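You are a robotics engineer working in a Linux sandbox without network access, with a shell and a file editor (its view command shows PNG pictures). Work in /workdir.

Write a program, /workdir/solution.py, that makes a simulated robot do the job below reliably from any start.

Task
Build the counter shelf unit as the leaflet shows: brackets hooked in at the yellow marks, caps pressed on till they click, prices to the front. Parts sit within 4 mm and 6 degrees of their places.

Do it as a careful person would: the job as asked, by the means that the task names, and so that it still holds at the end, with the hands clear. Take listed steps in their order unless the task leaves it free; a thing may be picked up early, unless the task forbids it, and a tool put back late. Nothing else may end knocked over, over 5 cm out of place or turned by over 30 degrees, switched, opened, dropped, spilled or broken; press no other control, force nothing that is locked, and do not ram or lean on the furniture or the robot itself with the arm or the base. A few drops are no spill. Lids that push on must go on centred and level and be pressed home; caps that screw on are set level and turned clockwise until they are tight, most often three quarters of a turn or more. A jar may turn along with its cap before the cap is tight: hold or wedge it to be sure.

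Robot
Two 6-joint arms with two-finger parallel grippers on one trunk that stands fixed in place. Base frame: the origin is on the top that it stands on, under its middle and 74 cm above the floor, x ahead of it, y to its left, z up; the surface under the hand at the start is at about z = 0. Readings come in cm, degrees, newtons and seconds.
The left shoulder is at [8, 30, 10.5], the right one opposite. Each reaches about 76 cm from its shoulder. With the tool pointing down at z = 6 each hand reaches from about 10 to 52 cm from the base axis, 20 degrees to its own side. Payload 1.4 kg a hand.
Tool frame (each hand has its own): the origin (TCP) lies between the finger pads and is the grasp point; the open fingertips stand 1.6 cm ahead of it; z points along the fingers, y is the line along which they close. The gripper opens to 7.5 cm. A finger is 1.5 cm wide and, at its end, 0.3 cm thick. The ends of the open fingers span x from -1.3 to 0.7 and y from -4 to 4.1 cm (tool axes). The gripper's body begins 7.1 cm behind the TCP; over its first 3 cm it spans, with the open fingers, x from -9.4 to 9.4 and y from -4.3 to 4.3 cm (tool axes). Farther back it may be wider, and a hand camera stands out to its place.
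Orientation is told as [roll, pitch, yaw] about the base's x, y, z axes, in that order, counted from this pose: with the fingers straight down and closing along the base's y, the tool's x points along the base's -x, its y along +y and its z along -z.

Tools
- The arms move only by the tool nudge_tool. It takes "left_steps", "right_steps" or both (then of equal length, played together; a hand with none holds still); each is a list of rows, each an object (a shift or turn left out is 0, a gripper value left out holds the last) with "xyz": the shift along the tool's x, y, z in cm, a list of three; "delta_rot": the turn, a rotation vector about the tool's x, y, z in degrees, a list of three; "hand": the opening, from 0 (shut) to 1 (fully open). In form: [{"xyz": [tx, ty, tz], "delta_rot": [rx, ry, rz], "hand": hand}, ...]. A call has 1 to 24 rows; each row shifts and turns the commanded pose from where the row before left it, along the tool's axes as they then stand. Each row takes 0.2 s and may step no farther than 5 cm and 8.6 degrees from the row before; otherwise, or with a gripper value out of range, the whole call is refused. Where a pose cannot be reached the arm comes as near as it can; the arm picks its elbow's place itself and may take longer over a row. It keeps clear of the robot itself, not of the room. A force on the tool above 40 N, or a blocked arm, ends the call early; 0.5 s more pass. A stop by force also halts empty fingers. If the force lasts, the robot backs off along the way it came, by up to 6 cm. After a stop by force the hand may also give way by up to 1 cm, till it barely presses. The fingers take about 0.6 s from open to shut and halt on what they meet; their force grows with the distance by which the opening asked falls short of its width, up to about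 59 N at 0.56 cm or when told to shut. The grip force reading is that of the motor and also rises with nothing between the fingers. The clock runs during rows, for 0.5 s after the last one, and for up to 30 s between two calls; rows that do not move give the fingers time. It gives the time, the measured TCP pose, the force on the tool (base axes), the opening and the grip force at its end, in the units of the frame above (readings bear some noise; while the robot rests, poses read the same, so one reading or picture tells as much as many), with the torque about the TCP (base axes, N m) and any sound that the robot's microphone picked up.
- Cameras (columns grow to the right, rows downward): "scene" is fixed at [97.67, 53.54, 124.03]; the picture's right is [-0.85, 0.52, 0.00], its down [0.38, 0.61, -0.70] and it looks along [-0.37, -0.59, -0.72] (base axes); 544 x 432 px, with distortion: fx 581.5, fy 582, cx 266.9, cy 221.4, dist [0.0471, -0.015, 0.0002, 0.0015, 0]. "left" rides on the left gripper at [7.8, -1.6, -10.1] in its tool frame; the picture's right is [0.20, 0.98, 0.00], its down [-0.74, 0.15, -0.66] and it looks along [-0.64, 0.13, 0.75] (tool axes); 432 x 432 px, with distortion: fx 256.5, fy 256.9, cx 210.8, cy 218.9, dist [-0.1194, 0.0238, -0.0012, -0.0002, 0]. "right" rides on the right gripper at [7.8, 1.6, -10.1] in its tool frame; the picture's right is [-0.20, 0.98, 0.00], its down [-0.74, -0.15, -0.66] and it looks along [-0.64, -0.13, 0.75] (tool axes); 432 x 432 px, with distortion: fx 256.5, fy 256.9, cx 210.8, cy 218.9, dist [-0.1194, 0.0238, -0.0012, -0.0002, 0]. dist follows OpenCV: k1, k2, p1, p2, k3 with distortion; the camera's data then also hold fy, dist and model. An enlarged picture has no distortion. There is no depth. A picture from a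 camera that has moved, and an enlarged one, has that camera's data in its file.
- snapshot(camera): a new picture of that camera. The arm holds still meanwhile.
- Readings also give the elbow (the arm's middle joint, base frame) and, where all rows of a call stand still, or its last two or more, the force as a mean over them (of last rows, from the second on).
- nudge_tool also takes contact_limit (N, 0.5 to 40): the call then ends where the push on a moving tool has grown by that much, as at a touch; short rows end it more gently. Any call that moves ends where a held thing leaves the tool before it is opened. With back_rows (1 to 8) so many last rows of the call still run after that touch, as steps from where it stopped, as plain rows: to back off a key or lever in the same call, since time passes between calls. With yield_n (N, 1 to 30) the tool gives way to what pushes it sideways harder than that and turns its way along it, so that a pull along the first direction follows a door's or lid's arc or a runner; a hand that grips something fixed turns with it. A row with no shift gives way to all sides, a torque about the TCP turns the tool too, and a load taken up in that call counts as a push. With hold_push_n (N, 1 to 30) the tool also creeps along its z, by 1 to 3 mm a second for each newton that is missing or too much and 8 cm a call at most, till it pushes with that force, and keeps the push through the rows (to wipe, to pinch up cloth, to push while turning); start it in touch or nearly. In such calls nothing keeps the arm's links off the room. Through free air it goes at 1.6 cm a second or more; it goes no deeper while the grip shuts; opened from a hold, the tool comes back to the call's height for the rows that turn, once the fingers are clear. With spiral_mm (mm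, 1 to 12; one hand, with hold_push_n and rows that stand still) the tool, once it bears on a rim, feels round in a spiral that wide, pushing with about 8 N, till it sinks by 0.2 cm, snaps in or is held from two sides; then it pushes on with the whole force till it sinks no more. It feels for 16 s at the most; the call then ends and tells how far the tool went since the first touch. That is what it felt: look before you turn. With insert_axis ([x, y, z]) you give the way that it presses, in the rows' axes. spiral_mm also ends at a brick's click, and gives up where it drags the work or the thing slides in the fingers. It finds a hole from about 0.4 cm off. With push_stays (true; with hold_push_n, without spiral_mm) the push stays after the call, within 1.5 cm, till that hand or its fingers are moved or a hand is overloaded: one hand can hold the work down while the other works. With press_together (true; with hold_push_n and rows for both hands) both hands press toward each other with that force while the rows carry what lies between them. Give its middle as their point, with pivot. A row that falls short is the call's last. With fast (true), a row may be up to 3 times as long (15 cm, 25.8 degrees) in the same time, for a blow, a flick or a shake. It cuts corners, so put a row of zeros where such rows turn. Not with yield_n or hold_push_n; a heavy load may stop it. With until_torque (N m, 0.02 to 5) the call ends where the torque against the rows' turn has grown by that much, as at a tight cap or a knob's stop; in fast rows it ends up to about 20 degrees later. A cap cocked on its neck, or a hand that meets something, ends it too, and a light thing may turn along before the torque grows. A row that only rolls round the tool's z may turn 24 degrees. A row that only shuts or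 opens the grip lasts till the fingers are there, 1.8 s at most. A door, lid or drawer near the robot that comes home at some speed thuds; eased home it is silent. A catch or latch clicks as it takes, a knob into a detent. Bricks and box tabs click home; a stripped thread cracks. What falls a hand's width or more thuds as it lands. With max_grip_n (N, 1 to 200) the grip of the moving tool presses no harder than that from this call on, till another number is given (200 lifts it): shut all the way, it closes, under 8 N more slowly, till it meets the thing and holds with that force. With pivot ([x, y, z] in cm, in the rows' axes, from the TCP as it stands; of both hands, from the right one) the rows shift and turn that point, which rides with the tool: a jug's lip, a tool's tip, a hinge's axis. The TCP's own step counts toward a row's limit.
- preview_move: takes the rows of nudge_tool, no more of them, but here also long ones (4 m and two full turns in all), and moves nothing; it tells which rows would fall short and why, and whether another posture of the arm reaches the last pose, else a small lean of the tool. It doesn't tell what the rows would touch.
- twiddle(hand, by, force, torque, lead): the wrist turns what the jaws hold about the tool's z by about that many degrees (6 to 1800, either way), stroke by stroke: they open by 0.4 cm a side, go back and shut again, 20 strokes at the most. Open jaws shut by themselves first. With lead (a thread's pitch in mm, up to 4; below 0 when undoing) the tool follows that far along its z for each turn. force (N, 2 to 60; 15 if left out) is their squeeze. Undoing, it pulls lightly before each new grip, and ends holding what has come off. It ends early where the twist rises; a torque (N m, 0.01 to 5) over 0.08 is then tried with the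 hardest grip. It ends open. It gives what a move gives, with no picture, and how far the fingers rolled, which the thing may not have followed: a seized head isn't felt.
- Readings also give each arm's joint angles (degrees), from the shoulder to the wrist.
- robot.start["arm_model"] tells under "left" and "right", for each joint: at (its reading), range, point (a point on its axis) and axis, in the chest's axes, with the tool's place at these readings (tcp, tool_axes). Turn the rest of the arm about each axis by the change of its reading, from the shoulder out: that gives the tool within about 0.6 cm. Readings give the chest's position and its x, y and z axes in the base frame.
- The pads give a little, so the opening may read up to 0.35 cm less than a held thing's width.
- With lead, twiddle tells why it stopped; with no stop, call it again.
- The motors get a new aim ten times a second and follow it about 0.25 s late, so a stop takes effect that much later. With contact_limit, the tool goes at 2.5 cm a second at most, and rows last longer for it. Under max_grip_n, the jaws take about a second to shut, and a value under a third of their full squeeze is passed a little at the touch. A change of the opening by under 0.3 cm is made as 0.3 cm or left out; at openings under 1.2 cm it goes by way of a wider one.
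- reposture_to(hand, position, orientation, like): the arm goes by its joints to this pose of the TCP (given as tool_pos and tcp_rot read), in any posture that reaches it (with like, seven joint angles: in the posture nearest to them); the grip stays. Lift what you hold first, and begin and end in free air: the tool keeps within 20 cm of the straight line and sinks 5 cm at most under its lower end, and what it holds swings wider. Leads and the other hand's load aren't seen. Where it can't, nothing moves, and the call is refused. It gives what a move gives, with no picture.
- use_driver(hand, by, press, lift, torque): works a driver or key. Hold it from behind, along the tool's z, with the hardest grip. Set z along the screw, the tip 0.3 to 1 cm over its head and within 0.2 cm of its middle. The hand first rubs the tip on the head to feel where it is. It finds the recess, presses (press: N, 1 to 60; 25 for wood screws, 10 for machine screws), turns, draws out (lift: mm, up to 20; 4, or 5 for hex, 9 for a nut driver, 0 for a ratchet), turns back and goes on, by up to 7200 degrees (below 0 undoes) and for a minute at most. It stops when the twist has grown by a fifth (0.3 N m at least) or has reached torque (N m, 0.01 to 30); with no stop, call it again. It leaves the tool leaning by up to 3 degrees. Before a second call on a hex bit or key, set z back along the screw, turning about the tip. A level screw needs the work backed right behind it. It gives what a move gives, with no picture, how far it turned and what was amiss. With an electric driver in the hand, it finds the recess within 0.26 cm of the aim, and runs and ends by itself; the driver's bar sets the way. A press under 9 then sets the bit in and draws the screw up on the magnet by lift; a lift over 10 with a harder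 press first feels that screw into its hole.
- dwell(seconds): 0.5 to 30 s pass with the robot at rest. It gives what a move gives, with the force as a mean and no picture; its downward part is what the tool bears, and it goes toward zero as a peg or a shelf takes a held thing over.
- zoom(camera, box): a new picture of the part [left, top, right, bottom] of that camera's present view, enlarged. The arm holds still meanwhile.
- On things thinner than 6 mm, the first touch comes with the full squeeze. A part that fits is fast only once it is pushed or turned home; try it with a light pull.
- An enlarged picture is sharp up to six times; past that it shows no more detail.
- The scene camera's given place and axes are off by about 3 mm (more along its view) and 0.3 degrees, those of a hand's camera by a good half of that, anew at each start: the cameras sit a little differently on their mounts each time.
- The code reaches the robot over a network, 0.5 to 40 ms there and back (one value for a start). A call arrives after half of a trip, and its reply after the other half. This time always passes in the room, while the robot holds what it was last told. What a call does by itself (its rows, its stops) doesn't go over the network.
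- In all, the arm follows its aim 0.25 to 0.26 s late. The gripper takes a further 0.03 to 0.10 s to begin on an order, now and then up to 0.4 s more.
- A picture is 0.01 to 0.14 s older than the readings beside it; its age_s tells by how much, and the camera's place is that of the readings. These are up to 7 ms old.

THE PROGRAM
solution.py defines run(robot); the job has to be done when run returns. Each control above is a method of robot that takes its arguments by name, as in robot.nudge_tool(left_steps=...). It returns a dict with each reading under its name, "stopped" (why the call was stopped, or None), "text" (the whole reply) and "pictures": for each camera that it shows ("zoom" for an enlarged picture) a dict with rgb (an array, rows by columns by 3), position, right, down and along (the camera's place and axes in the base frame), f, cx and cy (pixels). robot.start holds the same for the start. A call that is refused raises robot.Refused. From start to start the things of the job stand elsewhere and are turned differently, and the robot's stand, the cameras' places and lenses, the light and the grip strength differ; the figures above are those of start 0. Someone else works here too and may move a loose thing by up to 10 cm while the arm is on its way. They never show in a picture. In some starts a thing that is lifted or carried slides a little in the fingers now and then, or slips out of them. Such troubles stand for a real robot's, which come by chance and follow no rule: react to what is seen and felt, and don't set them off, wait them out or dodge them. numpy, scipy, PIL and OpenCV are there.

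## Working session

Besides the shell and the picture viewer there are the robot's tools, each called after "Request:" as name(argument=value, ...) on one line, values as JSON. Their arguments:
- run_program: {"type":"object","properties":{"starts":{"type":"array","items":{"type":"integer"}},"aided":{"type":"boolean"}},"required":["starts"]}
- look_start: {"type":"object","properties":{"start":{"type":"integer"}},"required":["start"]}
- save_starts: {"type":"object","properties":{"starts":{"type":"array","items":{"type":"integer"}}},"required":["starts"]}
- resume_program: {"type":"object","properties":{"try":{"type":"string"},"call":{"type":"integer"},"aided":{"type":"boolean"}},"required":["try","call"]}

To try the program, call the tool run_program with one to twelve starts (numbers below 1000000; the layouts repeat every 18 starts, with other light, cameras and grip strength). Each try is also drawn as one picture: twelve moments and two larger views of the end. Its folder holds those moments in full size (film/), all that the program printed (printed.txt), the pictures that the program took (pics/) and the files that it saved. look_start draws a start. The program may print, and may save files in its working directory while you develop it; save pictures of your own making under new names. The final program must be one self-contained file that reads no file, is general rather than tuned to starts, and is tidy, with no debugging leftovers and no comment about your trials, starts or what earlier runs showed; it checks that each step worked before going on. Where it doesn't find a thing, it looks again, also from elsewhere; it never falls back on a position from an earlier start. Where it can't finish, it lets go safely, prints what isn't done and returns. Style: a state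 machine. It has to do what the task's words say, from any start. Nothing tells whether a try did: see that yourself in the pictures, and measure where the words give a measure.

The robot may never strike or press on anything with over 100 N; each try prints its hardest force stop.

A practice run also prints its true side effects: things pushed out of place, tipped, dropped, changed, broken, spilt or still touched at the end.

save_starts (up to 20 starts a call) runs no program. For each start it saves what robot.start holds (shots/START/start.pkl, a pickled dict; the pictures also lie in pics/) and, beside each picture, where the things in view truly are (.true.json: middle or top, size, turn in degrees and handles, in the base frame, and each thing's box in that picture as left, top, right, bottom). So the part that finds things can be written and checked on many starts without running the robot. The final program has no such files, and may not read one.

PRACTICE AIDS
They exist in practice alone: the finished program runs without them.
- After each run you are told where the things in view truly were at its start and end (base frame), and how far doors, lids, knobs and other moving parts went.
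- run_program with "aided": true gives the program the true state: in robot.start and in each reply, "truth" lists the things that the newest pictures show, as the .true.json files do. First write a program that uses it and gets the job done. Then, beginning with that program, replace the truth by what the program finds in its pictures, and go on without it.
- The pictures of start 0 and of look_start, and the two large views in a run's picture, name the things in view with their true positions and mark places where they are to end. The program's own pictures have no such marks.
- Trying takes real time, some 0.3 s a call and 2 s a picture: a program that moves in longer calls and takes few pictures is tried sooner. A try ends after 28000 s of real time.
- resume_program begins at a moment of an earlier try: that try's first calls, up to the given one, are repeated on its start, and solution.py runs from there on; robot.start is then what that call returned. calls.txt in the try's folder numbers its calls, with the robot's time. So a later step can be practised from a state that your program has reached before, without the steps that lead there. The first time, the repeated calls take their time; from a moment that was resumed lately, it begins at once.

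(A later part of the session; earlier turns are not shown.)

Request:
run_program(starts=[161,162,163,164,165,166,167,168,171,172,174,176], aided=true)

```text
start 161: the program ran to its end; ended at 1872 s after 1255 calls; force stops 0; side effects: none; picture: runs/067_start161/film.png
truly, at the start (base frame, cm): shelf unit base middle [27.8, -36.5, 2.6], turned 90.0 degrees; slotted upright middle [40.0, -2.3, 13.9], turned 90.0 degrees; slotted upright middle [30.0, -2.3, 13.9], turned 90.0 degrees; back panel middle [38.0, -19.4, 3.9], turned 180.0 degrees; back panel middle [38.0, -16.1, 3.9], turned 180.0 degrees; back panel middle [38.0, -12.8, 3.9], turned 180.0 degrees; shelf bracket middle [45.9, -48.2, 3.5], turned 90.0 degrees; shelf bracket middle [45.9, -44.0, 3.5], turned 90.0 degrees; small shelf middle [36.5, -71.7, 2.3], turned 180.0 degrees; price rail middle [38.0, -9.5, 1.7], turned 180.0 degrees; shelf bracket middle [45.9, -39.8, 3.5], turned 90.0 degrees; shelf bracket middle [45.9, -35.6, 3.5], turned 90.0 degrees; small shelf middle [36.5, -59.3, 2.3], turned -180.0 degrees; price rail middle [38.0, -6.3, 1.7], turned 180.0 degrees; post cap middle [39.9, -30.6, 1.3], turned -20.0 degrees; post cap middle [45.0, -26.2, 1.3], turned -68.0 degrees
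truly, at the end (base frame, cm): shelf unit base middle [18.8, -0.8, 2.6], turned 89.0 degrees; slotted upright middle [12.5, -11.7, 14.1], turned 89.0 degrees; slotted upright middle [12.9, 10.3, 14.1], turned 89.0 degrees; back panel middle [12.0, -0.7, 22.6], turned -91.0 degrees; back panel middle [12.0, -0.7, 15.6], turned -91.0 degrees; back panel middle [11.9, -0.8, 8.6], turned -91.0 degrees; shelf bracket middle [19.2, 10.1, 8.5], turned 89.0 degrees; shelf bracket middle [19.0, -11.9, 20.5], turned 89.0 degrees; small shelf middle [19.5, -0.8, 23.6], turned 89.0 degrees; price rail middle [24.4, -1.1, 12.9], turned 89.0 degrees; shelf bracket middle [19.4, 10.1, 20.5], turned 89.0 degrees; shelf bracket middle [18.8, -11.9, 8.5], turned 89.0 degrees; small shelf middle [19.4, -0.9, 11.6], turned 89.0 degrees; price rail middle [24.4, -0.8, 24.9], turned 89.0 degrees; post cap middle [12.7, -11.7, 27.4], turned 144.0 degrees; post cap middle [13.1, 10.2, 27.4], turned 106.0 degrees

start 162: the program ran to its end; ended at 2506 s after 1213 calls; force stops 0; side effects: none; picture: runs/067_start162/film.png
truly, at the start (base frame, cm): shelf unit base middle [32.8, -36.5, 2.6], turned 90.0 degrees; slotted upright middle [43.5, -1.8, 13.9], turned 90.0 degrees; slotted upright middle [33.5, -1.8, 13.9], turned 90.0 degrees; back panel middle [41.5, -18.9, 3.9], turned 180.0 degrees; back panel middle [41.5, -15.6, 3.9], turned 180.0 degrees; back panel middle [41.5, -12.3, 3.9], turned 180.0 degrees; shelf bracket middle [50.9, -48.2, 3.5], turned 90.0 degrees; shelf bracket middle [50.9, -44.0, 3.5], turned 90.0 degrees; small shelf middle [41.5, -71.7, 2.3], turned 180.0 degrees; price rail middle [41.5, -9.0, 1.7], turned -180.0 degrees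; shelf bracket middle [50.9, -39.8, 3.5], turned 90.0 degrees; shelf bracket middle [50.9, -35.6, 3.5], turned 90.0 degrees; small shelf middle [41.5, -59.3, 2.3], turned -180.0 degrees; price rail middle [41.5, -5.8, 1.7], turned -180.0 degrees; post cap middle [52.5, -31.6, 1.3], turned 1.0 degrees; post cap middle [47.6, -26.4, 1.3], turned -16.0 degrees
truly, at the end (base frame, cm): shelf unit base middle [19.0, -0.5, 2.6], turned 89.0 degrees; slotted upright middle [12.8, -11.4, 14.1], turned 89.0 degrees; slotted upright middle [13.1, 10.6, 14.1], turned 89.0 degrees; back panel middle [12.3, -0.4, 22.6], turned -91.0 degrees; back panel middle [12.1, -0.5, 15.6], turned -91.0 degrees; back panel middle [12.0, -0.5, 8.6], turned -91.0 degrees; shelf bracket middle [19.2, -11.5, 20.5], turned 89.0 degrees; shelf bracket middle [19.4, 10.5, 8.5], turned 89.0 degrees; small shelf middle [41.5, -71.7, 2.3], turned -180.0 degrees; price rail middle [24.7, -0.5, 12.9], turned 89.0 degrees; shelf bracket middle [19.1, -11.6, 8.5], turned 88.0 degrees; shelf bracket middle [38.0, 5.4, 0.2], turned -65.0 degrees; small shelf middle [19.7, -0.5, 11.6], turned 89.0 degrees; price rail middle [48.5, -5.0, 1.7], turned -180.0 degrees; post cap middle [13.2, 10.6, 27.4], turned 167.0 degrees; post cap middle [12.9, -11.4, 27.4], turned -16.0 degrees

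start 163: the program ran to its end; ended at 1925 s after 1251 calls; force stops 0; side effects: none; picture: runs/067_start163/film.png
truly, at the start (base frame, cm): shelf unit base middle [25.8, -36.4, 2.6], turned -1.0 degrees; slotted upright middle [43.5, -2.3, 13.9], turned 91.0 degrees; slotted upright middle [33.5, -2.4, 13.9], turned 91.0 degrees; back panel middle [41.7, -19.4, 3.9], turned -179.0 degrees; back panel middle [41.7, -16.1, 3.9], turned -179.0 degrees; back panel middle [41.6, -12.8, 3.9], turned -179.0 degrees; shelf bracket middle [50.0, -48.5, 3.5], turned 88.0 degrees; shelf bracket middle [50.1, -44.3, 3.5], turned 88.0 degrees; small shelf middle [41.5, -71.7, 2.3], turned 180.0 degrees; price rail middle [41.6, -9.5, 1.7], turned -179.0 degrees; shelf bracket middle [50.3, -40.1, 3.5], turned 88.0 degrees; shelf bracket middle [50.4, -35.9, 3.5], turned 88.0 degrees; small shelf middle [41.5, -59.3, 2.3], turned -180.0 degrees; price rail middle [41.6, -6.3, 1.7], turned -179.0 degrees; post cap middle [52.6, -30.4, 1.3], turned 88.0 degrees; post cap middle [48.8, -25.7, 1.3], turned 88.0 degrees
truly, at the end (base frame, cm): shelf unit base middle [19.0, -0.7, 2.6], turned 89.0 degrees; slotted upright middle [13.1, 10.5, 14.1], turned 89.0 degrees; slotted upright middle [12.7, -11.5, 14.1], turned 89.0 degrees; back panel middle [12.3, -0.6, 22.6], turned -91.0 degrees; back panel middle [12.1, -0.6, 15.6], turned -91.0 degrees; back panel middle [12.1, -0.6, 8.6], turned -91.0 degrees; shelf bracket middle [19.1, -11.6, 20.5], turned 89.0 degrees; shelf bracket middle [19.4, 10.3, 8.5], turned 89.0 degrees; small shelf middle [19.6, -0.5, 23.6], turned 88.0 degrees; price rail middle [24.7, -0.9, 12.9], turned 89.0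 degrees; shelf bracket middle [19.0, -11.7, 8.5], turned 89.0 degrees; shelf bracket middle [19.6, 10.4, 20.5], turned 89.0 degrees; small shelf middle [19.6, -0.8, 11.6], turned 89.0 degrees; price rail middle [24.6, -0.7, 24.9], turned 88.0 degrees; post cap middle [13.3, 10.5, 27.4], turned -95.0 degrees; post cap middle [12.8, -11.5, 27.4], turned -94.0 degrees

start 164: the program ran to its end; ended at 1706 s after 1129 calls; force stops 0; side effects: none; picture: runs/067_start164/film.png
truly, at the start (base frame, cm): shelf unit base middle [27.8, -26.5, 2.6], turned 90.0 degrees; slotted upright middle [38.5, 8.2, 13.9], turned 90.0 degrees; slotted upright middle [28.5, 8.2, 13.9], turned 90.0 degrees; back panel middle [36.5, -8.9, 3.9], turned 180.0 degrees; back panel middle [36.5, -5.6, 3.9], turned 180.0 degrees; back panel middle [36.5, -2.3, 3.9], turned 180.0 degrees; shelf bracket middle [45.9, -38.2, 3.5], turned 90.0 degrees; shelf bracket middle [45.9, -34.0, 3.5], turned 90.0 degrees; small shelf middle [35.7, -61.7, 2.3], turned -180.0 degrees; price rail middle [36.5, 1.0, 1.7], turned -180.0 degrees; shelf bracket middle [45.9, -29.8, 3.5], turned 90.0 degrees; shelf bracket middle [45.9, -25.6, 3.5], turned 90.0 degrees; small shelf middle [35.7, -49.3, 2.3], turned -180.0 degrees; price rail middle [36.5, 4.2, 1.7], turned -180.0 degrees; post cap middle [47.9, -20.0, 1.3], turned 90.0 degrees; post cap middle [43.9, -15.5, 1.3], turned 90.0 degrees
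truly, at the end (base frame, cm): shelf unit base middle [18.1, -1.9, 2.6], turned 91.0 degrees; slotted upright middle [12.2, -13.0, 14.1], turned 91.0 degrees; slotted upright middle [11.8, 9.0, 14.1], turned 91.0 degrees; back panel middle [11.3, -2.0, 22.6], turned -89.0 degrees; back panel middle [11.2, -2.0, 15.6], turned -89.0 degrees; back panel middle [11.2, -2.0, 8.6], turned -89.0 degrees; shelf bracket middle [18.1, 9.1, 8.5], turned 91.0 degrees; shelf bracket middle [18.7, -12.9, 20.5], turned 91.0 degrees; small shelf middle [18.9, -2.0, 23.6], turned 91.0 degrees; price rail middle [23.5, -1.9, 12.9], turned 90.0 degrees; shelf bracket middle [18.2, 9.0, 20.5], turned 91.0 degrees; shelf bracket middle [18.5, -12.9, 8.5], turned 91.0 degrees; small shelf middle [18.5, -1.9, 11.6], turned 91.0 degrees; price rail middle [23.8, -2.0, 24.9], turned 91.0 degrees; post cap middle [11.9, 9.0, 27.4], turned -101.0 degrees; post cap middle [12.4, -13.0, 27.4], turned 90.0 degrees

start 165: the program ran to its end; ended at 1894 s after 1270 calls; force stops 0; side effects: none; picture: runs/067_start165/film.png
truly, at the start (base frame, cm): shelf unit base middle [22.8, -41.5, 2.6], turned 90.0 degrees; slotted upright middle [33.5, -6.8, 13.9], turned 90.0 degrees; slotted upright middle [23.5, -6.8, 13.9], turned 90.0 degrees; back panel middle [31.5, -23.9, 3.9], turned 180.0 degrees; back panel middle [31.5, -20.6, 3.9], turned 180.0 degrees; back panel middle [31.5, -17.3, 3.9], turned 180.0 degrees; shelf bracket middle [40.9, -53.2, 3.5], turned 90.0 degrees; shelf bracket middle [40.9, -49.0, 3.5], turned 90.0 degrees; small shelf middle [31.5, -76.7, 2.3], turned 180.0 degrees; price rail middle [31.5, -14.0, 1.7], turned -180.0 degrees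; shelf bracket middle [40.9, -44.8, 3.5], turned 90.0 degrees; shelf bracket middle [40.9, -40.6, 3.5], turned 90.0 degrees; small shelf middle [31.5, -64.3, 2.3], turned -180.0 degrees; price rail middle [31.5, -10.8, 1.7], turned -180.0 degrees; post cap middle [34.8, -35.4, 1.3], turned -147.0 degrees; post cap middle [40.7, -29.4, 1.3], turned 137.0 degrees
truly, at the end (base frame, cm): shelf unit base middle [13.7, -0.7, 2.6], turned 89.0 degrees; slotted upright middle [7.8, 10.4, 14.1], turned 89.0 degrees; slotted upright middle [7.4, -11.6, 14.1], turned 89.0 degrees; back panel middle [6.9, -0.6, 22.6], turned -91.0 degrees; back panel middle [6.8, -0.6, 15.6], turned -91.0 degrees; back panel middle [6.7, -0.6, 8.6], turned -91.0 degrees; shelf bracket middle [14.2, 10.2, 20.5], turned 89.0 degrees; shelf bracket middle [14.1, 10.3, 8.5], turned 89.0 degrees; small shelf middle [14.2, -0.8, 11.6], turned 89.0 degrees; price rail middle [19.3, -0.9, 12.9], turned 89.0 degrees; shelf bracket middle [13.7, -11.7, 8.5], turned 89.0 degrees; shelf bracket middle [13.8, -11.8, 20.5], turned 89.0 degrees; small shelf middle [14.4, -0.8, 23.6], turned 89.0 degrees; price rail middle [19.4, -0.9, 24.9], turned 89.0 degrees; post cap middle [7.6, -11.6, 27.4], turned -103.0 degrees; bracket holder middle [40.9, -41.5, 2.5], turned 90.0 degrees

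start 166: the program ran to its end; ended at 1597 s after 1121 calls; force stops 0; side effects: none; picture: runs/067_start166/film.png
truly, at the start (base frame, cm): shelf unit base middle [27.8, -31.5, 2.6], turned 90.0 degrees; slotted upright middle [38.5, 3.2, 13.9], turned 90.0 degrees; slotted upright middle [28.5, 3.2, 13.9], turned 90.0 degrees; back panel middle [36.5, -13.9, 3.9], turned 180.0 degrees; back panel middle [36.5, -10.6, 3.9], turned 180.0 degrees; back panel middle [36.5, -7.3, 3.9], turned 180.0 degrees; shelf bracket middle [45.0, -43.1, 3.5], turned 88.0 degrees; shelf bracket middle [45.2, -38.9, 3.5], turned 88.0 degrees; small shelf middle [36.5, -66.7, 2.3], turned 180.0 degrees; price rail middle [36.5, -4.0, 1.7], turned -180.0 degrees; shelf bracket middle [45.3, -34.7, 3.5], turned 88.0 degrees; shelf bracket middle [45.5, -30.5, 3.5], turned 88.0 degrees; small shelf middle [36.5, -54.3, 2.3], turned -180.0 degrees; price rail middle [36.5, -0.8, 1.7], turned -180.0 degrees; post cap middle [44.4, -24.9, 1.3], turned -18.0 degrees; post cap middle [43.9, -20.3, 1.3], turned 88.0 degrees
truly, at the end (base frame, cm): shelf unit base middle [18.2, -0.4, 2.6], turned 89.0 degrees; slotted upright middle [11.9, -11.2, 14.1], turned 89.0 degrees; slotted upright middle [12.4, 10.7, 14.1], turned 89.0 degrees; back panel middle [11.5, -0.2, 22.6], turned -91.0 degrees; back panel middle [11.4, -0.2, 15.6], turned -91.0 degrees; back panel middle [11.3, -0.2, 8.6], turned -91.0 degrees; shelf bracket middle [18.8, 10.7, 20.5], turned 89.0 degrees; shelf bracket middle [18.2, -11.4, 8.5], turned 89.0 degrees; small shelf middle [18.9, -0.3, 23.6], turned 88.0 degrees; price rail middle [23.8, -0.8, 12.9], turned 89.0 degrees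; shelf bracket middle [18.3, -11.2, 20.5], turned 90.0 degrees; shelf bracket middle [18.7, 10.6, 8.5], turned 89.0 degrees; small shelf middle [18.7, -0.5, 11.6], turned 89.0 degrees; price rail middle [23.9, -0.5, 24.9], turned 88.0 degrees; post cap middle [12.1, -11.2, 27.4], turned 134.0 degrees; post cap middle [12.5, 10.7, 27.4], turned -107.0 degrees

start 167: the program ran to its end; ended at 1805 s after 1240 calls; force stops 0; side effects: none; picture: runs/067_start167/film.png
truly, at the start (base frame, cm): shelf unit base middle [22.8, -41.5, 2.6], turned 90.0 degrees; slotted upright middle [32.9, -6.6, 13.9], turned 90.0 degrees; slotted upright middle [22.9, -6.5, 13.9], turned 90.0 degrees; back panel middle [30.8, -23.6, 3.9], turned 180.0 degrees; back panel middle [30.8, -20.3, 3.9], turned 180.0 degrees; back panel middle [30.8, -17.0, 3.9], turned 180.0 degrees; shelf bracket middle [41.2, -52.7, 3.5], turned 87.0 degrees; shelf bracket middle [41.4, -48.6, 3.5], turned 87.0 degrees; small shelf middle [31.5, -76.7, 2.3], turned 180.0 degrees; price rail middle [30.8, -13.7, 1.7], turned 180.0 degrees; shelf bracket middle [41.6, -44.4, 3.5], turned 87.0 degrees; shelf bracket middle [41.9, -40.2, 3.5], turned 87.0 degrees; small shelf middle [31.5, -64.3, 2.3], turned -180.0 degrees; price rail middle [30.8, -10.5, 1.7], turned 180.0 degrees; post cap middle [44.8, -35.7, 1.3], turned -141.0 degrees; post cap middle [40.4, -30.0, 1.3], turned 87.0 degrees
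truly, at the end (base frame, cm): shelf unit base middle [13.9, -1.4, 2.6], turned 90.0 degrees; slotted upright middle [7.8, 9.6, 14.1], turned 90.0 degrees; slotted upright middle [7.7, -12.4, 14.1], turned 90.0 degrees; back panel middle [7.1, -1.4, 22.6], turned -90.0 degrees; back panel middle [7.0, -1.4, 15.6], turned -90.0 degrees; back panel middle [6.9, -1.4, 8.6], turned -90.0 degrees; shelf bracket middle [14.3, 9.6, 20.5], turned 90.0 degrees; shelf bracket middle [14.1, 9.5, 8.5], turned 90.0 degrees; small shelf middle [14.4, -1.4, 11.6], turned 90.0 degrees; price rail middle [19.5, -1.5, 12.9], turned 90.0 degrees; shelf bracket middle [14.2, -12.4, 20.5], turned 90.0 degrees; shelf bracket middle [14.0, -12.4, 8.5], turned 90.0 degrees; small shelf middle [14.5, -1.4, 23.6], turned 90.0 degrees; price rail middle [19.6, -1.5, 24.9], turned 90.0 degrees; post cap middle [7.9, -12.4, 27.4], turned 119.0 degrees; bracket holder middle [41.8, -41.2, 2.5], turned 87.0 degrees

start 168: the program ran to its end; ended at 1682 s after 1165 calls; force stops 0; side effects: none; picture: runs/067_start168/film.png
truly, at the start (base frame, cm): shelf unit base middle [23.8, -36.1, 2.6], turned 91.0 degrees; slotted upright middle [33.5, -1.8, 13.9], turned 90.0 degrees; slotted upright middle [23.5, -1.8, 13.9], turned 90.0 degrees; back panel middle [31.5, -18.9, 3.9], turned 180.0 degrees; back panel middle [31.5, -15.6, 3.9], turned 180.0 degrees; back panel middle [31.5, -12.3, 3.9], turned 180.0 degrees; shelf bracket middle [40.9, -48.2, 3.5], turned 90.0 degrees; shelf bracket middle [40.9, -44.0, 3.5], turned 90.0 degrees; small shelf middle [31.6, -73.0, 2.3], turned 173.0 degrees; price rail middle [31.5, -9.0, 1.7], turned -180.0 degrees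; shelf bracket middle [40.9, -39.8, 3.5], turned 90.0 degrees; shelf bracket middle [40.9, -35.6, 3.5], turned 90.0 degrees; small shelf middle [31.5, -59.3, 2.3], turned -180.0 degrees; price rail middle [31.5, -5.8, 1.7], turned -180.0 degrees; post cap middle [37.5, -31.6, 1.3], turned -19.0 degrees; post cap middle [38.9, -25.5, 1.3], turned 90.0 degrees
truly, at the end (base frame, cm): shelf unit base middle [14.6, -0.7, 2.6], turned 91.0 degrees; slotted upright middle [8.6, -11.7, 14.1], turned 91.0 degrees; slotted upright middle [8.4, 10.3, 14.1], turned 91.0 degrees; back panel middle [7.8, -0.7, 22.6], turned -89.0 degrees; back panel middle [7.7, -0.7, 15.6], turned -89.0 degrees; back panel middle [7.6, -0.7, 8.6], turned -90.0 degrees; shelf bracket middle [14.7, 10.3, 8.5], turned 91.0 degrees; shelf bracket middle [15.0, -11.6, 20.5], turned 91.0 degrees; small shelf middle [15.2, -0.7, 11.6], turned 91.0 degrees; price rail middle [20.3, -0.8, 12.9], turned 90.0 degrees; shelf bracket middle [14.8, 10.3, 20.5], turned 91.0 degrees; shelf bracket middle [14.9, -11.6, 8.5], turned 91.0 degrees; small shelf middle [15.2, -0.7, 23.6], turned 90.0 degrees; price rail middle [20.3, -0.7, 24.9], turned 90.0 degrees; post cap middle [8.7, -11.7, 27.4], turned 134.0 degrees; post cap middle [8.5, 10.3, 27.4], turned 135.0 degrees

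start 171: the program ran to its end; ended at 1707 s after 1134 calls; force stops 0; side effects: none; picture: runs/067_start171/film.png
truly, at the start (base frame, cm): shelf unit base middle [27.8, -21.5, 2.6], turned 90.0 degrees; slotted upright middle [38.5, 13.2, 13.9], turned 90.0 degrees; slotted upright middle [28.5, 13.2, 13.9], turned 90.0 degrees; back panel middle [36.5, -3.9, 3.9], turned 180.0 degrees; back panel middle [36.5, -0.6, 3.9], turned 180.0 degrees; back panel middle [36.5, 2.7, 3.9], turned 180.0 degrees; shelf bracket middle [45.9, -33.2, 3.5], turned 90.0 degrees; shelf bracket middle [45.9, -29.0, 3.5], turned 90.0 degrees; small shelf middle [36.5, -56.7, 2.3], turned 180.0 degrees; price rail middle [36.5, 6.0, 1.7], turned -180.0 degrees; shelf bracket middle [45.9, -24.8, 3.5], turned 90.0 degrees; shelf bracket middle [45.9, -20.6, 3.5], turned 90.0 degrees; small shelf middle [36.5, -44.3, 2.3], turned -180.0 degrees; price rail middle [36.5, 9.2, 1.7], turned -180.0 degrees; post cap middle [41.4, -15.5, 1.3], turned -101.0 degrees; post cap middle [43.9, -10.5, 1.3], turned 90.0 degrees
truly, at the end (base frame, cm): shelf unit base middle [18.0, -1.1, 2.6], turned 89.0 degrees; slotted upright middle [11.8, -12.0, 14.1], turned 89.0 degrees; slotted upright middle [12.0, 10.0, 14.1], turned 89.0 degrees; back panel middle [11.2, -1.1, 22.6], turned 89.0 degrees; back panel middle [11.1, -1.1, 15.6], turned -90.0 degrees; back panel middle [11.1, -1.0, 8.6], turned -90.0 degrees; shelf bracket middle [18.4, 10.0, 20.5], turned 90.0 degrees; shelf bracket middle [18.3, 9.9, 8.5], turned 90.0 degrees; small shelf middle [18.7, -1.1, 23.6], turned 90.0 degrees; price rail middle [23.5, -1.2, 12.9], turned 89.0 degrees;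 shelf bracket middle [18.2, -12.0, 20.5], turned 89.0 degrees; shelf bracket middle [18.1, -12.0, 8.5], turned 90.0 degrees; small shelf middle [18.5, -1.1, 11.6], turned 90.0 degrees; price rail middle [23.6, -1.2, 24.9], turned 90.0 degrees; post cap middle [12.0, -12.0, 27.4], turned -88.0 degrees; post cap middle [12.2, 10.0, 27.4], turned 56.0 degrees

start 172: the program ran to its end; ended at 1961 s after 1119 calls; force stops 0; side effects: none; picture: runs/067_start172/film.png
truly, at the start (base frame, cm): shelf unit base middle [27.4, -31.0, 2.6], turned 92.0 degrees; slotted upright middle [38.5, 3.2, 13.9], turned 90.0 degrees; slotted upright middle [28.5, 3.2, 13.9], turned 90.0 degrees; back panel middle [36.5, -13.9, 3.9], turned 180.0 degrees; back panel middle [36.5, -10.6, 3.9], turned 180.0 degrees; back panel middle [36.5, -7.3, 3.9], turned 180.0 degrees; shelf bracket middle [45.9, -43.2, 3.5], turned 90.0 degrees; shelf bracket middle [45.9, -39.0, 3.5], turned 90.0 degrees; small shelf middle [36.5, -66.7, 2.3], turned 180.0 degrees; price rail middle [36.5, -4.0, 1.7], turned -180.0 degrees; shelf bracket middle [45.9, -34.8, 3.5], turned 90.0 degrees; shelf bracket middle [45.9, -30.6, 3.5], turned 90.0 degrees; small shelf middle [36.5, -54.3, 2.3], turned -180.0 degrees; price rail middle [36.5, -0.8, 1.7], turned -180.0 degrees; post cap middle [46.9, -26.2, 1.3], turned 56.0 degrees; post cap middle [43.9, -20.5, 1.3], turned 90.0 degrees
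truly, at the end (base frame, cm): shelf unit base middle [17.4, -0.5, 2.6], turned 89.0 degrees; slotted upright middle [11.2, -11.5, 14.1], turned 89.0 degrees; slotted upright middle [11.5, 10.6, 14.1], turned 89.0 degrees; back panel middle [10.7, -0.4, 22.6], turned -91.0 degrees; back panel middle [10.6, -0.4, 15.6], turned -91.0 degrees; back panel middle [10.5, -0.5, 8.6], turned -91.0 degrees; shelf bracket middle [46.2, -45.5, 1.2], turned -87.0 degrees; shelf bracket middle [17.8, 10.5, 8.5], turned 89.0 degrees; small shelf middle [36.5, -66.7, 2.3], turned 180.0 degrees; price rail middle [22.9, -0.5, 12.9], turned 90.0 degrees; shelf bracket middle [17.6, -11.6, 20.5], turned 89.0 degrees; shelf bracket middle [17.5, -11.6, 8.5], turned 89.0 degrees; small shelf middle [17.9, -0.5, 11.6], turned 90.0 degrees; price rail middle [46.3, -0.5, 1.7], turned -177.0 degrees; post cap middle [11.6, 10.6, 27.4], turned 86.0 degrees; yellow t-shirt middle [34.2, 40.6, 3.2], its own corners (two of the hem, then the upper outer ends) [[42.1, 41.0, 0.1], [34.9, 40.2, 0.1], [29.3, 50.4, 0.1], [39.7, 32.9, 0.1]], the middle of its top edge [25.8, 42.9, 0.5], 20% lying open

start 174: the program ran to its end; ended at 1685 s after 1157 calls; force stops 0; side effects: none; picture: runs/067_start174/film.png
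truly, at the start (base frame, cm): shelf unit base middle [22.8, -36.5, 2.6], turned 90.0 degrees; slotted upright middle [33.5, -1.8, 13.9], turned 90.0 degrees; slotted upright middle [23.5, -1.8, 13.9], turned 90.0 degrees; back panel middle [31.5, -18.9, 3.9], turned 180.0 degrees; back panel middle [31.5, -15.6, 3.9], turned 180.0 degrees; back panel middle [31.5, -12.3, 3.9], turned 180.0 degrees; shelf bracket middle [40.9, -48.2, 3.5], turned 90.0 degrees; shelf bracket middle [40.9, -44.0, 3.5], turned 90.0 degrees; small shelf middle [31.5, -71.7, 2.3], turned 180.0 degrees; price rail middle [31.5, -9.0, 1.7], turned -180.0 degrees; shelf bracket middle [40.9, -39.8, 3.5], turned 90.0 degrees; shelf bracket middle [40.9, -35.6, 3.5], turned 90.0 degrees; small shelf middle [31.5, -59.3, 2.3], turned -180.0 degrees; price rail middle [31.5, -5.8, 1.7], turned -180.0 degrees; post cap middle [42.9, -30.0, 1.3], turned 90.0 degrees; post cap middle [38.9, -25.5, 1.3], turned 90.0 degrees
truly, at the end (base frame, cm): shelf unit base middle [14.7, -0.2, 2.6], turned 89.0 degrees; slotted upright middle [8.3, -11.1, 14.1], turned 89.0 degrees; slotted upright middle [8.9, 10.9, 14.1], turned 89.0 degrees; back panel middle [7.9, 0.0, 22.6], turned -91.0 degrees; back panel middle [7.8, 0.0, 15.6], turned -91.0 degrees; back panel middle [7.8, 0.0, 8.6], turned -91.0 degrees; shelf bracket middle [15.3, 10.8, 20.5], turned 89.0 degrees; shelf bracket middle [14.8, -11.2, 20.5], turned 89.0 degrees; small shelf middle [15.1, -0.1, 11.6], turned 89.0 degrees; price rail middle [20.0, -0.3, 12.9], turned 89.0 degrees; shelf bracket middle [15.2, 10.7, 8.5], turned 89.0 degrees; shelf bracket middle [14.6, -11.2, 8.5], turned 89.0 degrees; small shelf middle [15.4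, -0.2, 23.6], turned 89.0 degrees; price rail middle [20.4, -0.3, 24.9], turned 88.0 degrees; post cap middle [9.0, 10.9, 27.4], turned -88.0 degrees; post cap middle [8.5, -11.1, 27.4], turned -148.0 degrees

start 176: the program ran to its end; ended at 1585 s after 1093 calls; force stops 0; side effects: none; picture: runs/067_start176/film.png
truly, at the start (base frame, cm): shelf unit base middle [27.8, -21.5, 2.6], turned 90.0 degrees; slotted upright middle [38.5, 13.2, 13.9], turned 90.0 degrees; slotted upright middle [28.5, 13.2, 13.9], turned 90.0 degrees; back panel middle [36.5, -3.9, 3.9], turned 180.0 degrees; back panel middle [36.5, -0.6, 3.9], turned 180.0 degrees; back panel middle [36.5, 2.7, 3.9], turned 180.0 degrees; shelf bracket middle [45.9, -33.2, 3.5], turned 90.0 degrees; shelf bracket middle [45.9, -29.0, 3.5], turned 90.0 degrees; small shelf middle [36.5, -56.7, 2.3], turned 180.0 degrees; price rail middle [36.5, 6.0, 1.7], turned -180.0 degrees; shelf bracket middle [45.9, -24.8, 3.5], turned 90.0 degrees; shelf bracket middle [45.9, -20.6, 3.5], turned 90.0 degrees; small shelf middle [36.5, -44.3, 2.3], turned -180.0 degrees; price rail middle [36.5, 9.2, 1.7], turned -180.0 degrees; post cap middle [47.9, -15.0, 1.3], turned 90.0 degrees; post cap middle [43.5, -12.2, 1.3], turned -95.0 degrees
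truly, at the end (base frame, cm): shelf unit base middle [18.2, -0.8, 2.6], turned 91.0 degrees; slotted upright middle [12.2, -11.9, 14.1], turned 91.0 degrees; slotted upright middle [11.9, 10.1, 14.1], turned 91.0 degrees; back panel middle [11.2, -0.9, 8.6], turned 91.0 degrees; back panel middle [11.3, -0.9, 15.6], turned 91.0 degrees; back panel middle [11.4, -1.0, 22.6], turned 91.0 degrees; shelf bracket middle [18.3, 10.2, 20.5], turned 91.0 degrees; shelf bracket middle [18.7, -11.8, 20.5], turned 90.0 degrees; small shelf middle [18.9, -0.8, 23.6], turned 91.0 degrees; price rail middle [23.8, -0.9, 12.9], turned 91.0 degrees; shelf bracket middle [18.2, 10.2, 8.5], turned 92.0 degrees; shelf bracket middle [18.6, -11.9, 8.5], turned 90.0 degrees; small shelf middle [18.8, -0.8, 11.6], turned 91.0 degrees; price rail middle [23.8, -0.6, 24.9], turned 91.0 degrees; post cap middle [12.0, 10.1, 27.4], turned 3.0 degrees; post cap middle [12.4, -11.9, 27.4], turned 165.0 degrees
```

```bash
cd /workdir; for s in 162 172; do n=$(grep -m1 "pick \['bracket 4" runs/067_start$s/log.txt | cut -d' ' -f2); ./lr 067_start$s $n $((n+75)) | cut -c1-135; echo ...; ./tr 067_start$s 60 130 | grep "bracket 4" | tail -n +4 | grep -v "search" | head -24; echo; done
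```

```text
== 1004 pick bracket 4 t1523 cpu314
pick: no hand can take the bracket 4
== 1005 recover bracket 4 t1523 cpu383
 see 1014 bracket 4 0 FAILED
 see 1018 bracket 4 0 FAILED
 see 1022 bracket 4 0 FAILED
Find 1022 bracket 4 True 0 69 66 0 72 68 81 80 89 90 0 43.6 -5.3 1.2 tilt 74
Truth 1022 bracket 4 in None off by 5.6 -10.7 1. at 38.0, 5.4, 0.2 tilt 90
== 1022 pick bracket 4 t1622 cpu450
pick: no hand can take the bracket 4
== 1023 recover bracket 4 t1622 cpu528
 see 1030 bracket 4 93 moved 0.99 0.59 -0.58 -0.05 0.06 0.00
Find 1030 bracket 4 True 93 43.7 -5.3 1.1 tilt 73
== 1030 pick bracket 4 t1681 cpu530
pick: no hand can take the bracket 4
== 1031 recover bracket 4 t1681 cpu610
 see 1038 bracket 4 0 FAILED
 see 1042 bracket 4 0 FAILED
 see 1046 bracket 4 0 FAILED
 see 1050 bracket 4 0 FAILED
Find 1050 bracket 4 True 0 73 81 79 85 67 76 84 78 76 83 45.4 -5.2 2.3 tilt 38
Truth 1050 bracket 4 in None off by 7.4 -10.6 2.1 at 38.0, 5.4, 0.2 tilt 90
== 1050 pick bracket 4 t1794 cpu698
 reach right bracket 4 4. 0. -0.8 0. 180. 0. 16. 47. 68. 56. -37. 19.
 see 1055 bracket 4 65/98 65/98 65/98 63/98 FAILED
pick: the bracket 4 is not where it was thought to be
== 1055 recover bracket 4 t1825 cpu706
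 see 1062 bracket 4 73 FAILED
 see 1066 bracket 4 69 FAILED
 see 1070 bracket 4 69 FAILED
Find 1070 bracket 4 True 69 82 79 84 71 76 61 55 83 78 86 45.8 -14.5 2.7 tilt 28
Truth 1070 bracket 2 in upright 2 off by -18.6 5.2 8.2 at 38.0, 5.4, 0.2 tilt 90
== 1070 pick bracket 4 t1888 cpu775
 reach left bracket 4 7. 0. -0.8 0. 180. 20. -46. 46. 65. 35. 3. -52.
 see 1078 bracket 4 76/100 70/100 79/100 67/100 moved -1.83 4.31 -0.33 -0.04 0.12 0.04
 see 1081 bracket 4 76/99 78/99 73/99 71/99 moved -1.13 -0.08 -0.09 -0.16 0.20 0.07
 gl 1084 reach l err -0.25 0.08 -0.17 | 0.28 0.06 0.08 F 0. -0. -0. 
 gl 1085 reach l err 0.04 0.04 -0.51 | 0.44 0.23 0.15 F 0. 0. -1. 
 grip 1086 left 0.0 42.6
pick: the left hand did not get the bracket 4
...
1005 bracket 4: Truth 1022 bracket 4 in None off by   5.6 -10.7   1.  at 38.0, 5.4, 0.2 tilt 90
1022 bracket 4: pick: no hand can take the bracket 4
1023 bracket 4: Find 1030 bracket 4 True 93 43.7 -5.3  1.1 tilt 73
1030 bracket 4: pick: no hand can take the bracket 4
1031 bracket 4: Find 1050 bracket 4 True 0 73 81 79 85 67 76 84 78 76 83 45.4 -5.2  2.3 tilt 38
1031 bracket 4: Truth 1050 bracket 4 in None off by   7.4 -10.6   2.1 at 38.0, 5.4, 0.2 tilt 90
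1050 bracket 4: pick: the bracket 4 is not where it was thought to be
1055 bracket 4: Find 1070 bracket 4 True 69 82 79 84 71 76 61 55 83 78 86  45.8 -14.5   2.7 tilt 28
1055 bracket 4: Truth 1070 bracket 2 in upright 2 off by -18.6   5.2   8.2 at 38.0, 5.4, 0.2 tilt 90
1070 bracket 4: pick: the left hand did not get the bracket 4
1086 bracket 4: Find 1108 bracket 4 True 81 73 74 76 74 82 78 75 85 88 72  45.7 -17.    4.  tilt 29
1108 bracket 4: pick: the bracket 4 is not where it was thought to be
1113 bracket 4: Find 1128 bracket 4 True 72 73 75 81 72 68 74 79 69 78 72  47.7 -17.3   3.1 tilt 25
1128 bracket 4: pick: the bracket 4 is not where it was thought to be
1141 bracket 4: Find 1155 bracket 4 True 63 86 80 82 75 74 85 92 82 68 86  47.2 -16.9   4.1 tilt 30
1155 bracket 4: pick: the bracket 4 is not where it was thought to be
1161 bracket 4: Find 1180 bracket 4 True 72 79 79 72 76 78 71 86 82 81 82  47.6 -14.5   2.7 tilt 28
1180 bracket 4: pick: the bracket 4 is not where it was thought to be
1189 bracket 4: Find 1205 bracket 4 True 88  47.  -14.4   2.7 tilt 28
1205 bracket 4: END bracket 4, shelf 2, rail 2 

== 1036 pick bracket 4 t1580 cpu318
pick: no hand can take the bracket 4
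== 1037 recover bracket 4 t1580 cpu385
 see 1047 bracket 4 92 moved 0.06 -0.02 0.46 -0.01 0.02 0.01
Find 1047 bracket 4 True 92 46.3 -45.5 1.2 tilt 112
== 1047 pick bracket 4 t1627 cpu387
pick: no hand can take the bracket 4
== 1048 recover bracket 4 t1627 cpu454
 see 1055 right camera 86 89 89 moved -0.20 -0.23 0.06 0.08 0.01 -0.22
 see 1055 bracket 4 94 moved 0.47 -0.14 0.21 0.00 -0.01 -0.02
Find 1055 bracket 4 True 94 46.3 -45.5 1.3 tilt 113
== 1055 pick bracket 4 t1667 cpu457
pick: no hand can take the bracket 4
== 1056 recover bracket 4 t1667 cpu525
 see 1063 right camera 85 85 86 moved 0.03 -0.07 -0.27 0.02 0.01 -0.01
 see 1063 bracket 4 97 moved -0.95 0.24 -0.90 0.00 0.05 0.01
Find 1063 bracket 4 True 97 46.3 -45.5 1.2 tilt 112
== 1063 pick bracket 4 t1706 cpu527
pick: no hand can take the bracket 4
== 1064 recover bracket 4 t1706 cpu603
 see 1071 right camera 87 86 86 moved -0.24 -0.20 0.10 0.01 -0.05 -0.25
 see 1071 bracket 4 97 moved 1.13 -0.17 0.99 0.01 -0.06 -0.01
Find 1071 bracket 4 True 97 46.3 -45.5 1.3 tilt 113
== 1071 pick bracket 4 t1746 cpu606
pick: no hand can take the bracket 4
== 1072 recover bracket 4 t1746 cpu685
 see 1079 right camera 85 85 85 moved 0.05 0.04 -0.06 0.05 -0.02 -0.01
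 see 1079 bracket 4 97 moved -0.91 0.16 -0.73 -0.01 0.02 0.01
Find 1079 bracket 4 True 97 46.3 -45.5 1.2 tilt 112
== 1079 pick bracket 4 t1787 cpu688
pick: no hand can take the bracket 4
== 1080 recover bracket 4 t1787 cpu761
 see 1087 right camera 87 87 87 moved -0.20 -0.02 0.18 0.01 -0.06 0.07
 see 1087 bracket 4 97 moved 0.52 -0.05 0.33 0.00 -0.03 -0.01
Find 1087 bracket 4 True 97 46.3 -45.5 1.2 tilt 112
== 1087 pick bracket 4 t1826 cpu763
pick: no hand can take the bracket 4
== 1088 recover bracket 4 t1826 cpu833
 see 1095 right camera 86 86 85 moved 0.09 0.15 -0.19 0.04 -0.02 0.02
 see 1095 bracket 4 97 moved -0.93 0.18 -0.98 -0.02 0.03 -0.01
Find 1095 bracket 4 True 97 46.3 -45.4 1.1 tilt 111
== 1095 pick bracket 4 t1866 cpu835
pick: no hand can take the bracket 4
== 1096 recover bracket 4 t1866 cpu893
 see 1103 right camera 87 88 88 moved 0.25 -0.12 -0.20 0.06 0.06 0.09
 see 1103 bracket 4 98 moved 1.02 -0.10 0.70 0.01 -0.04 0.01
Find 1103 bracket 4 True 98 46.3 -45.4 1.2 tilt 112
== 1103 pick bracket 4 t1906 cpu896
pick: no hand can take the bracket 4
== 1104 recover bracket 4 t1906 cpu974
 see 1111 bracket 4 96 moved -0.73 0.12 -0.67 -0.00 0.07 0.00
Find 1111 bracket 4 True 96 46.3 -45.4 1.2 tilt 112
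...
1048 bracket 4: Find 1055 bracket 4 True 94  46.3 -45.5   1.3 tilt 113
1055 bracket 4: pick: no hand can take the bracket 4
1056 bracket 4: Find 1063 bracket 4 True 97  46.3 -45.5   1.2 tilt 112
1063 bracket 4: pick: no hand can take the bracket 4
1064 bracket 4: Find 1071 bracket 4 True 97  46.3 -45.5   1.3 tilt 113
1071 bracket 4: pick: no hand can take the bracket 4
1072 bracket 4: Find 1079 bracket 4 True 97  46.3 -45.5   1.2 tilt 112
1079 bracket 4: pick: no hand can take the bracket 4
1080 bracket 4: Find 1087 bracket 4 True 97  46.3 -45.5   1.2 tilt 112
1087 bracket 4: pick: no hand can take the bracket 4
1088 bracket 4: Find 1095 bracket 4 True 97  46.3 -45.4   1.1 tilt 111
1095 bracket 4: pick: no hand can take the bracket 4
1096 bracket 4: Find 1103 bracket 4 True 98  46.3 -45.4   1.2 tilt 112
1103 bracket 4: pick: no hand can take the bracket 4
1104 bracket 4: Find 1111 bracket 4 True 96  46.3 -45.4   1.2 tilt 112
1111 bracket 4: END bracket 4, shelf 2, rail 2 
```

```bash
cd /workdir && for s in 162 172; do ./tr 067_start$s 60 150 | grep -v "bracket 4:" | head -14; n=$(grep -m1 "pick \['bracket 1" runs/067_start$s/log.txt | cut -d' ' -f2); echo; done; for s in 161 163 164 165 166 167 168 171 174 176; do ./tr 067_start$s 12 150 | grep -v "search\|out of reach"; done
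```

```text
## 067_start162
104 upright 1:   ! 128 stopped in row 5 (right hand): the arm was blocked; the commanded pose is now the measured one 
104 upright 1: move_base: the right arm stopped: stopped in row 5 (right hand): the arm was blocked; the commanded pose is now the measured one
129 upright 1:   search 140 scene rack 89 97 54 43 53 54 (48.6 -9.0 0.4)
129 upright 1: Truth 140 base in None off by  0.1 -1.6 -0.1 at 24.3, -14.1, 2.6 tilt 0
140 upright 1:   ! 154 stopped in row 7 (left hand): the arm was blocked; the commanded pose is now the measured one 
140 upright 1: move_base: the left arm stopped: stopped in row 7 (left hand): the arm was blocked; the commanded pose is now the measured one
155 upright 1:   search 163 scene board 65 97 83 (41.8 -65.3 90.3)
155 upright 1: Truth 163 base in None off by 0.1 0.9 0.  at 24.3, -14.8, 2.6 tilt 0
288 upright 2: Truth 298 cap 2 in None off by  0.5 -0.6 -0.1 at 52.5, -31.6, 1.3 tilt 0
639 bracket 1:   ! 643 stopped in row 4 (left hand): the held thing left the tool; the commanded pose is now the measured one 
639 bracket 1: offer: the left arm stopped: stopped in row 4 (left hand): the held thing left the tool; the commanded pose is now the measured one
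644 bracket 1: Truth 647 bracket 1 in None off by  3.7 -5.1  4.2 at 38.0, 5.4, 0.2 tilt 90
644 bracket 1: Find 652 bracket 1 True 35 81 69 69 52 59 54 68 65 68 55 42.5 -5.   1.9 tilt 56

## 067_start172
92 upright 1:   ! 106 stopped in row 6 (left hand): the arm was blocked; the commanded pose is now the measured one 
92 upright 1: move_base: the left arm stopped: stopped in row 6 (left hand): the arm was blocked; the commanded pose is now the measured one
113 upright 1:   ! 127 stopped in row 5 (right hand): the arm was blocked; the commanded pose is now the measured one 
113 upright 1: move_base: the right arm stopped: stopped in row 5 (right hand): the arm was blocked; the commanded pose is now the measured one
128 upright 1:   search 135 scene base 95 97 (23.7 -23.2 1.3)
135 upright 1:   ! 157 None "left hand out of reach, approached as far as the arm can: row 2 (row 2: the arm would meet the robots body; short by 1.2 
135 upright 1: move_base: the left arm stopped: out of reach
158 upright 1:   search 165 scene base 99 98 (22.0 -2.2 -1.4)
492 panel 3: Truth 499 cap 1 in None off by -0.1  0.6 -0.5 at 43.9, -20.5, 1.3 tilt 0
492 panel 3: Truth 503 cap 1 in None off by -1.   0.6 -0.5 at 43.9, -20.5, 1.3 tilt 0
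543 cap 1:   search 547 scene board 95 98 74 (36.6 -60.5 90.1)
543 cap 1:   search 549 scene cap 1 95 98 (44.0 -20.3 106.6)
614 cap 2:   ! 616 stopped in row 4 (right hand): the held thing left the tool; the commanded pose is now the measured one 

## 067_start161
1252  t1867: END  the upright 1 is no longer seen on its seat
## 067_start163
877 bracket 3:   ! 879 stopped in row 6 (right hand): the held thing left the tool; the commanded pose is now the measured one heard: thud
877 bracket 3: offer: the right arm stopped: stopped in row 6 (right hand): the held thing left the tool; the commanded pose is now the measured one
880 bracket 3: Truth 883 bracket 3 in None off by -12.1   3.5  -0.5 at 53.8, -23.8, 1.0 tilt 75
880 bracket 3: Find 887 bracket 3 True 16 96 73 71 82 57 68 73 52 55 61  53.9 -24.    1.  tilt 73
1033 shelf 2:   ! 1036 stopped in row 21 (right hand): the arm was blocked; the commanded pose is now the measured one 
1033 shelf 2: hand_over: the right arm stopped: stopped in row 21 (right hand): the arm was blocked; the commanded pose is now the measured one
1248  t1920: END  
## 067_start164
526 cap 2: Truth 528 shelf 2 in board off by -0.4  1.6 -0.  at 35.7, -61.7, 2.3 tilt 0
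526 cap 2: Truth 528 shelf 1 in board off by -0.4  1.6 -0.  at 35.7, -49.3, 2.3 tilt 0
874 bracket 4:   ! 888 stopped in row 9 (right hand): the held thing left the tool; the commanded pose is now the measured one 
874 bracket 4: pick: the right arm stopped: stopped in row 9 (right hand): the held thing left the tool; the commanded pose is now the measured one
889 bracket 4: Truth 892 bracket 4 in None off by -0.1 -0.9 -0.  at 46.1, -28.9, 3.5 tilt 20
889 bracket 4: Find 896 bracket 4 True 61 91 91 79 90 90 76 71  46.1 -28.9   3.5 tilt 20
1024 rail 2: pick: the left fingers do not get to the rail 2
1040 rail 2: Find 1049 rail 2 True 98 47.1  4.9  1.7 tilt 2
## 067_start165
518 panel 3: Truth 525 panel 3 in right off by -0.2  0.3  0.3 at 6.9, 0.1, 34.4 tilt 8
1267  t1889: END  
## 067_start166
1118  t1591: END  
## 067_start167
1128 rail 2: pick: the left fingers do not get to the rail 2
1143 rail 2: Find 1153 rail 2 True 97 47.1 -9.5  1.7 tilt 2
1237  t1799: END  
## 067_start168
32 upright 1: Truth 71 shelf 2 in board off by 0.  1.2 0.  at 31.6, -73.0, 2.3 tilt 0
658 bracket 1: Truth 661 shelf 2 in board off by 0.5 1.1 0.1 at 31.6, -73.0, 2.3 tilt 0
995 shelf 2: Truth 1006 shelf 2 in board off by -0.7 -0.  -0.  at 31.5, -59.3, 2.3 tilt 0
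1162  t1676: END  the bracket 3 is no longer seen on its seat
## 067_start171
1011 rail 2: pick: the left fingers do not get to the rail 2
1024 rail 2: Find 1033 rail 2 True 99 46.9 10.   1.7 tilt 2
1033 rail 2: pick: the left fingers do not get to the rail 2
1044 rail 2: Find 1053 rail 2 True 99 46.9 10.1  1.7 tilt 2
1131  t1701: END  
## 067_start174
455 cap 1: Truth 463 cap 1 in None off by  1.   2.8 -0.1 at 37.9, -28.3, 1.3 tilt 0
455 cap 1: pick: the cap 1 is not where it was thought to be
463 cap 1: Find 472 cap 1 True 99  37.9 -28.3   1.3 tilt 1
716 shelf 1: offer: the shelf 1 has shifted in the hand
1154  t1678: END  the shelf 1 is no longer seen on its seat
## 067_start176
723 shelf 1: offer: something holds the left arm back
1090  t1579: END  
```

```bash
cd /workdir && ./lr 067_start162 600 665 | cut -c1-140; echo; ./tr 067_start172 60 170 | grep -v "bracket 4:" | tail -n +14; echo; ./lr 067_start163 850 890 | cut -c1-140; for r in 056 057 064 067; do for f in runs/${r}_*/log.txt; do grep -H "^[a-z_]*: .*left the tool" $f | sed 's/runs.//; s/.log.txt//; s/: the.*//' ; done; done | tr '\n' ' '
```

```text
== 602 pick bracket 1 t886 cpu156
 reach right bracket 1 4. 0. -0.8 0. 0. 10. -7. 44. 60. 70. -1. -8.
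 see 612 bracket 1 96/95 moved 0.06 -0.16 0.26 -0.03 -0.04 0.01
 see 615 bracket 1 94/95 moved -0.11 -0.09 -0.11 -0.02 0.00 -0.00
 gl 616 reach r err -0.11 -0.05 0.00 | 0.12 0.15 0.19 F -1. -0. 1. 
 grip 617 right 0.26 59.0
 gl 618 pick r err -0.05 -0.02 -0.44 | 0.18 0.50 0.03 F -1. -0. -1. 
== 618 bring bracket 1 t926 cpu169
 see 620 bracket 1 90/96 moved 0.21 -0.19 0.34 0.08 -0.04 -0.04
== 620 hand_over bracket 1 t926 cpu170
 reach left bracket 1 10.7 0. -0.47 90. 180. 150. -29. -26. 137. -4. -13. -37.
 see 627 bracket 1 96/98 moved -0.17 0.48 0.28 -0.23 -0.03 -0.04
 see 632 bracket 1 95/79 95/79 95/63 97/62 moved -0.31 0.08 0.53 0.10 -0.07 0.05
 gl 633 reach l err -0.07 -0.10 0.30 | -0.02 -0.45 0.13 F -0. 0. 2. 
 gl 634 reach l err 0.01 -0.08 0.13 | 0.14 -0.31 -0.06 F 0. 0. -1. 
 grip 635 left 2.08 59.4
== 637 bring bracket 1 t954 cpu173
 see 639 bracket 1 97/96 moved 0.37 -0.12 -0.83 -0.07 0.07 -0.07
== 639 offer bracket 1 t954 cpu174
 ! 643 stopped in row 4 (left hand): the held thing left the tool; the commanded pose is now the measured one 
offer: the left arm stopped: stopped in row 4 (left hand): the held thing left the tool; the commanded pose is now the measured one
== 644 recover bracket 1 t962 cpu174
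Truth 647 bracket 1 in None off by 3.7 -5.1 4.2 at 38.0, 5.4, 0.2 tilt 90
 see 652 bracket 1 35 FAILED
Find 652 bracket 1 True 35 81 69 69 52 59 54 68 65 68 55 42.5 -5. 1.9 tilt 56
Truth 652 bracket 1 in None off by 4.5 -10.4 1.7 at 38.0, 5.4, 0.2 tilt 90
== 652 pick bracket 1 t976 cpu198
 reach right bracket 1 4. 0. -0.8 0. 0. 20. -13. 34. 77. 53. -4. -14.
 see 657 bracket 1 94/96 moved 0.00 -0.20 0.23 0.01 -0.01 0.00
Truth 657 bracket 2 in None off by 4.5 -10.4 1.7 at 38.0, 5.4, 0.2 tilt 90
 see 659 bracket 1 87/94 86/94 87/94 87/95 moved 0.00 0.03 0.09 -0.00 0.01 0.00
 gl 660 reach r err -0.06 0.04 0.02 | 0.01 0.12 -0.02 F 2. -1. -1. 
 grip 661 right 0.26 58.9
 gl 662 pick r err 0.05 -0.03 -0.29 | 0.13 0.27 -0.25 F -1. 1. -2. 
== 662 bring bracket 1 t1022 cpu209
 see 664 bracket 1 91/96 moved 0.04 -0.27 0.11 0.07 -0.00 -0.03
== 664 hand_over bracket 1 t1022 cpu210
 reach left bracket 1 10.7 0. -0.47 90. 180. 150. -30. 34. 94. -37. 62. -45.
 see 671 bracket 1 97/96 moved 0.26 0.13 0.31 0.00 0.03 -0.04
 see 674 bracket 1 95/93 moved -0.15 -0.07 0.12 -0.03 -0.00 0.01
 gl 676 reach l err -0.21 0.05 -0.04 | 0.11 0.14 0.13 F -0. -1. -0. 
 grip 677 left 2.11 58.6

614 cap 2:   ! 616 stopped in row 4 (right hand): the held thing left the tool; the commanded pose is now the measured one 
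614 cap 2: offer: the right arm stopped: stopped in row 4 (right hand): the held thing left the tool; the commanded pose is now the measured one
617 cap 2:   search 622 scene cap 2 97 0 NONE
617 cap 2: Truth 622 cap 2 in None off by -0.9  4.   1.8 at 43.3, -17.0, 1.1 tilt 12
617 cap 2: Find 627 cap 2 True 35 91 61 61 59 46 56 82 66  43.4 -16.9   1.  tilt 11
764 bracket 2:   ! 776 stopped in row 10 (right hand): the held thing left the tool; the commanded pose is now the measured one 
764 bracket 2: pick: the right arm stopped: stopped in row 10 (right hand): the held thing left the tool; the commanded pose is now the measured one
777 bracket 2: Truth 780 bracket 2 in None off by -0.2  2.4  2.3 at 46.2, -45.5, 1.2 tilt 113
777 bracket 2: Find 784 bracket 2 True 52 97 75 88 66 67 68 74 46 62 49  46.3 -45.5   1.2 tilt 112

== 853 release rail 1 t1283 cpu238
== 855 inspect rail 1 t1288 cpu238
 see 858 rail 1 98/92 moved 0.05 0.81 0.08 0.12 -0.08 0.13
== 858 pick bracket 3 t1288 cpu240
 reach right bracket 3 6.5 0. -2. 0. 0. 20. -8. 33. 81. 44. -1. -4.
 see 865 bracket 3 95/93 moved 0.06 -0.11 0.08 -0.03 0.01 -0.00
 see 872 bracket 3 89/92 moved 0.05 -0.02 -0.00 -0.01 0.01 0.01
 gl 873 reach r err 0.07 -0.12 0.17 | -0.20 -0.20 -0.08 F -0. -0. 0. 
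 grip 874 right 0.26 55.5
 gl 875 pick r err -0.13 0.01 0.12 | -0.05 0.00 -0.11 F -0. -0. -2. 
== 875 bring bracket 3 t1322 cpu249
 see 877 bracket 3 95/94 moved 0.11 0.09 -0.02 -0.06 -0.00 -0.14
== 877 offer bracket 3 t1322 cpu250
 ! 879 stopped in row 6 (right hand): the held thing left the tool; the commanded pose is now the measured one heard: thud
offer: the right arm stopped: stopped in row 6 (right hand): the held thing left the tool; the commanded pose is now the measured one
== 880 recover bracket 3 t1326 cpu251
Truth 883 bracket 3 in None off by -12.1 3.5 -0.5 at 53.8, -23.8, 1.0 tilt 75
 see 887 bracket 3 16 FAILED
Find 887 bracket 3 True 16 96 73 71 82 57 68 73 52 55 61 53.9 -24. 1. tilt 73
== 887 pick bracket 3 t1334 cpu276
 reach right bracket 3 6. 0. -0.8 0. 0. 30. -25. 29. 86. 35. -10. -19.
 see 893 bracket 3 95/93 moved 0.25 -0.14 0.26 -0.01 -0.02 0.01
 see 900 bracket 3 92/92 moved -0.12 -0.08 0.04 -0.00 0.03 -0.00
 gl 901 reach r err -0.22 0.16 -0.21 | 0.47 0.56 0.01 F -0. -0. -1. 
 gl 902 reach r err -0.02 0.04 -0.06 | 0.14 0.13 -0.14 F 0. 0. -0. 
 grip 903 right 0.25 54.9
 gl 904 pick r err -0.17 -0.01 0.18 | 0.15 0.28 -0.10 F 0. 0. -0. 
056_start119:pick 057_start138:hand_over 057_start142:pick 057_start144:pick 067_start162:offer 067_start163:offer 067_start164:pick 067_start172:offer 067_start172:pick 
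```

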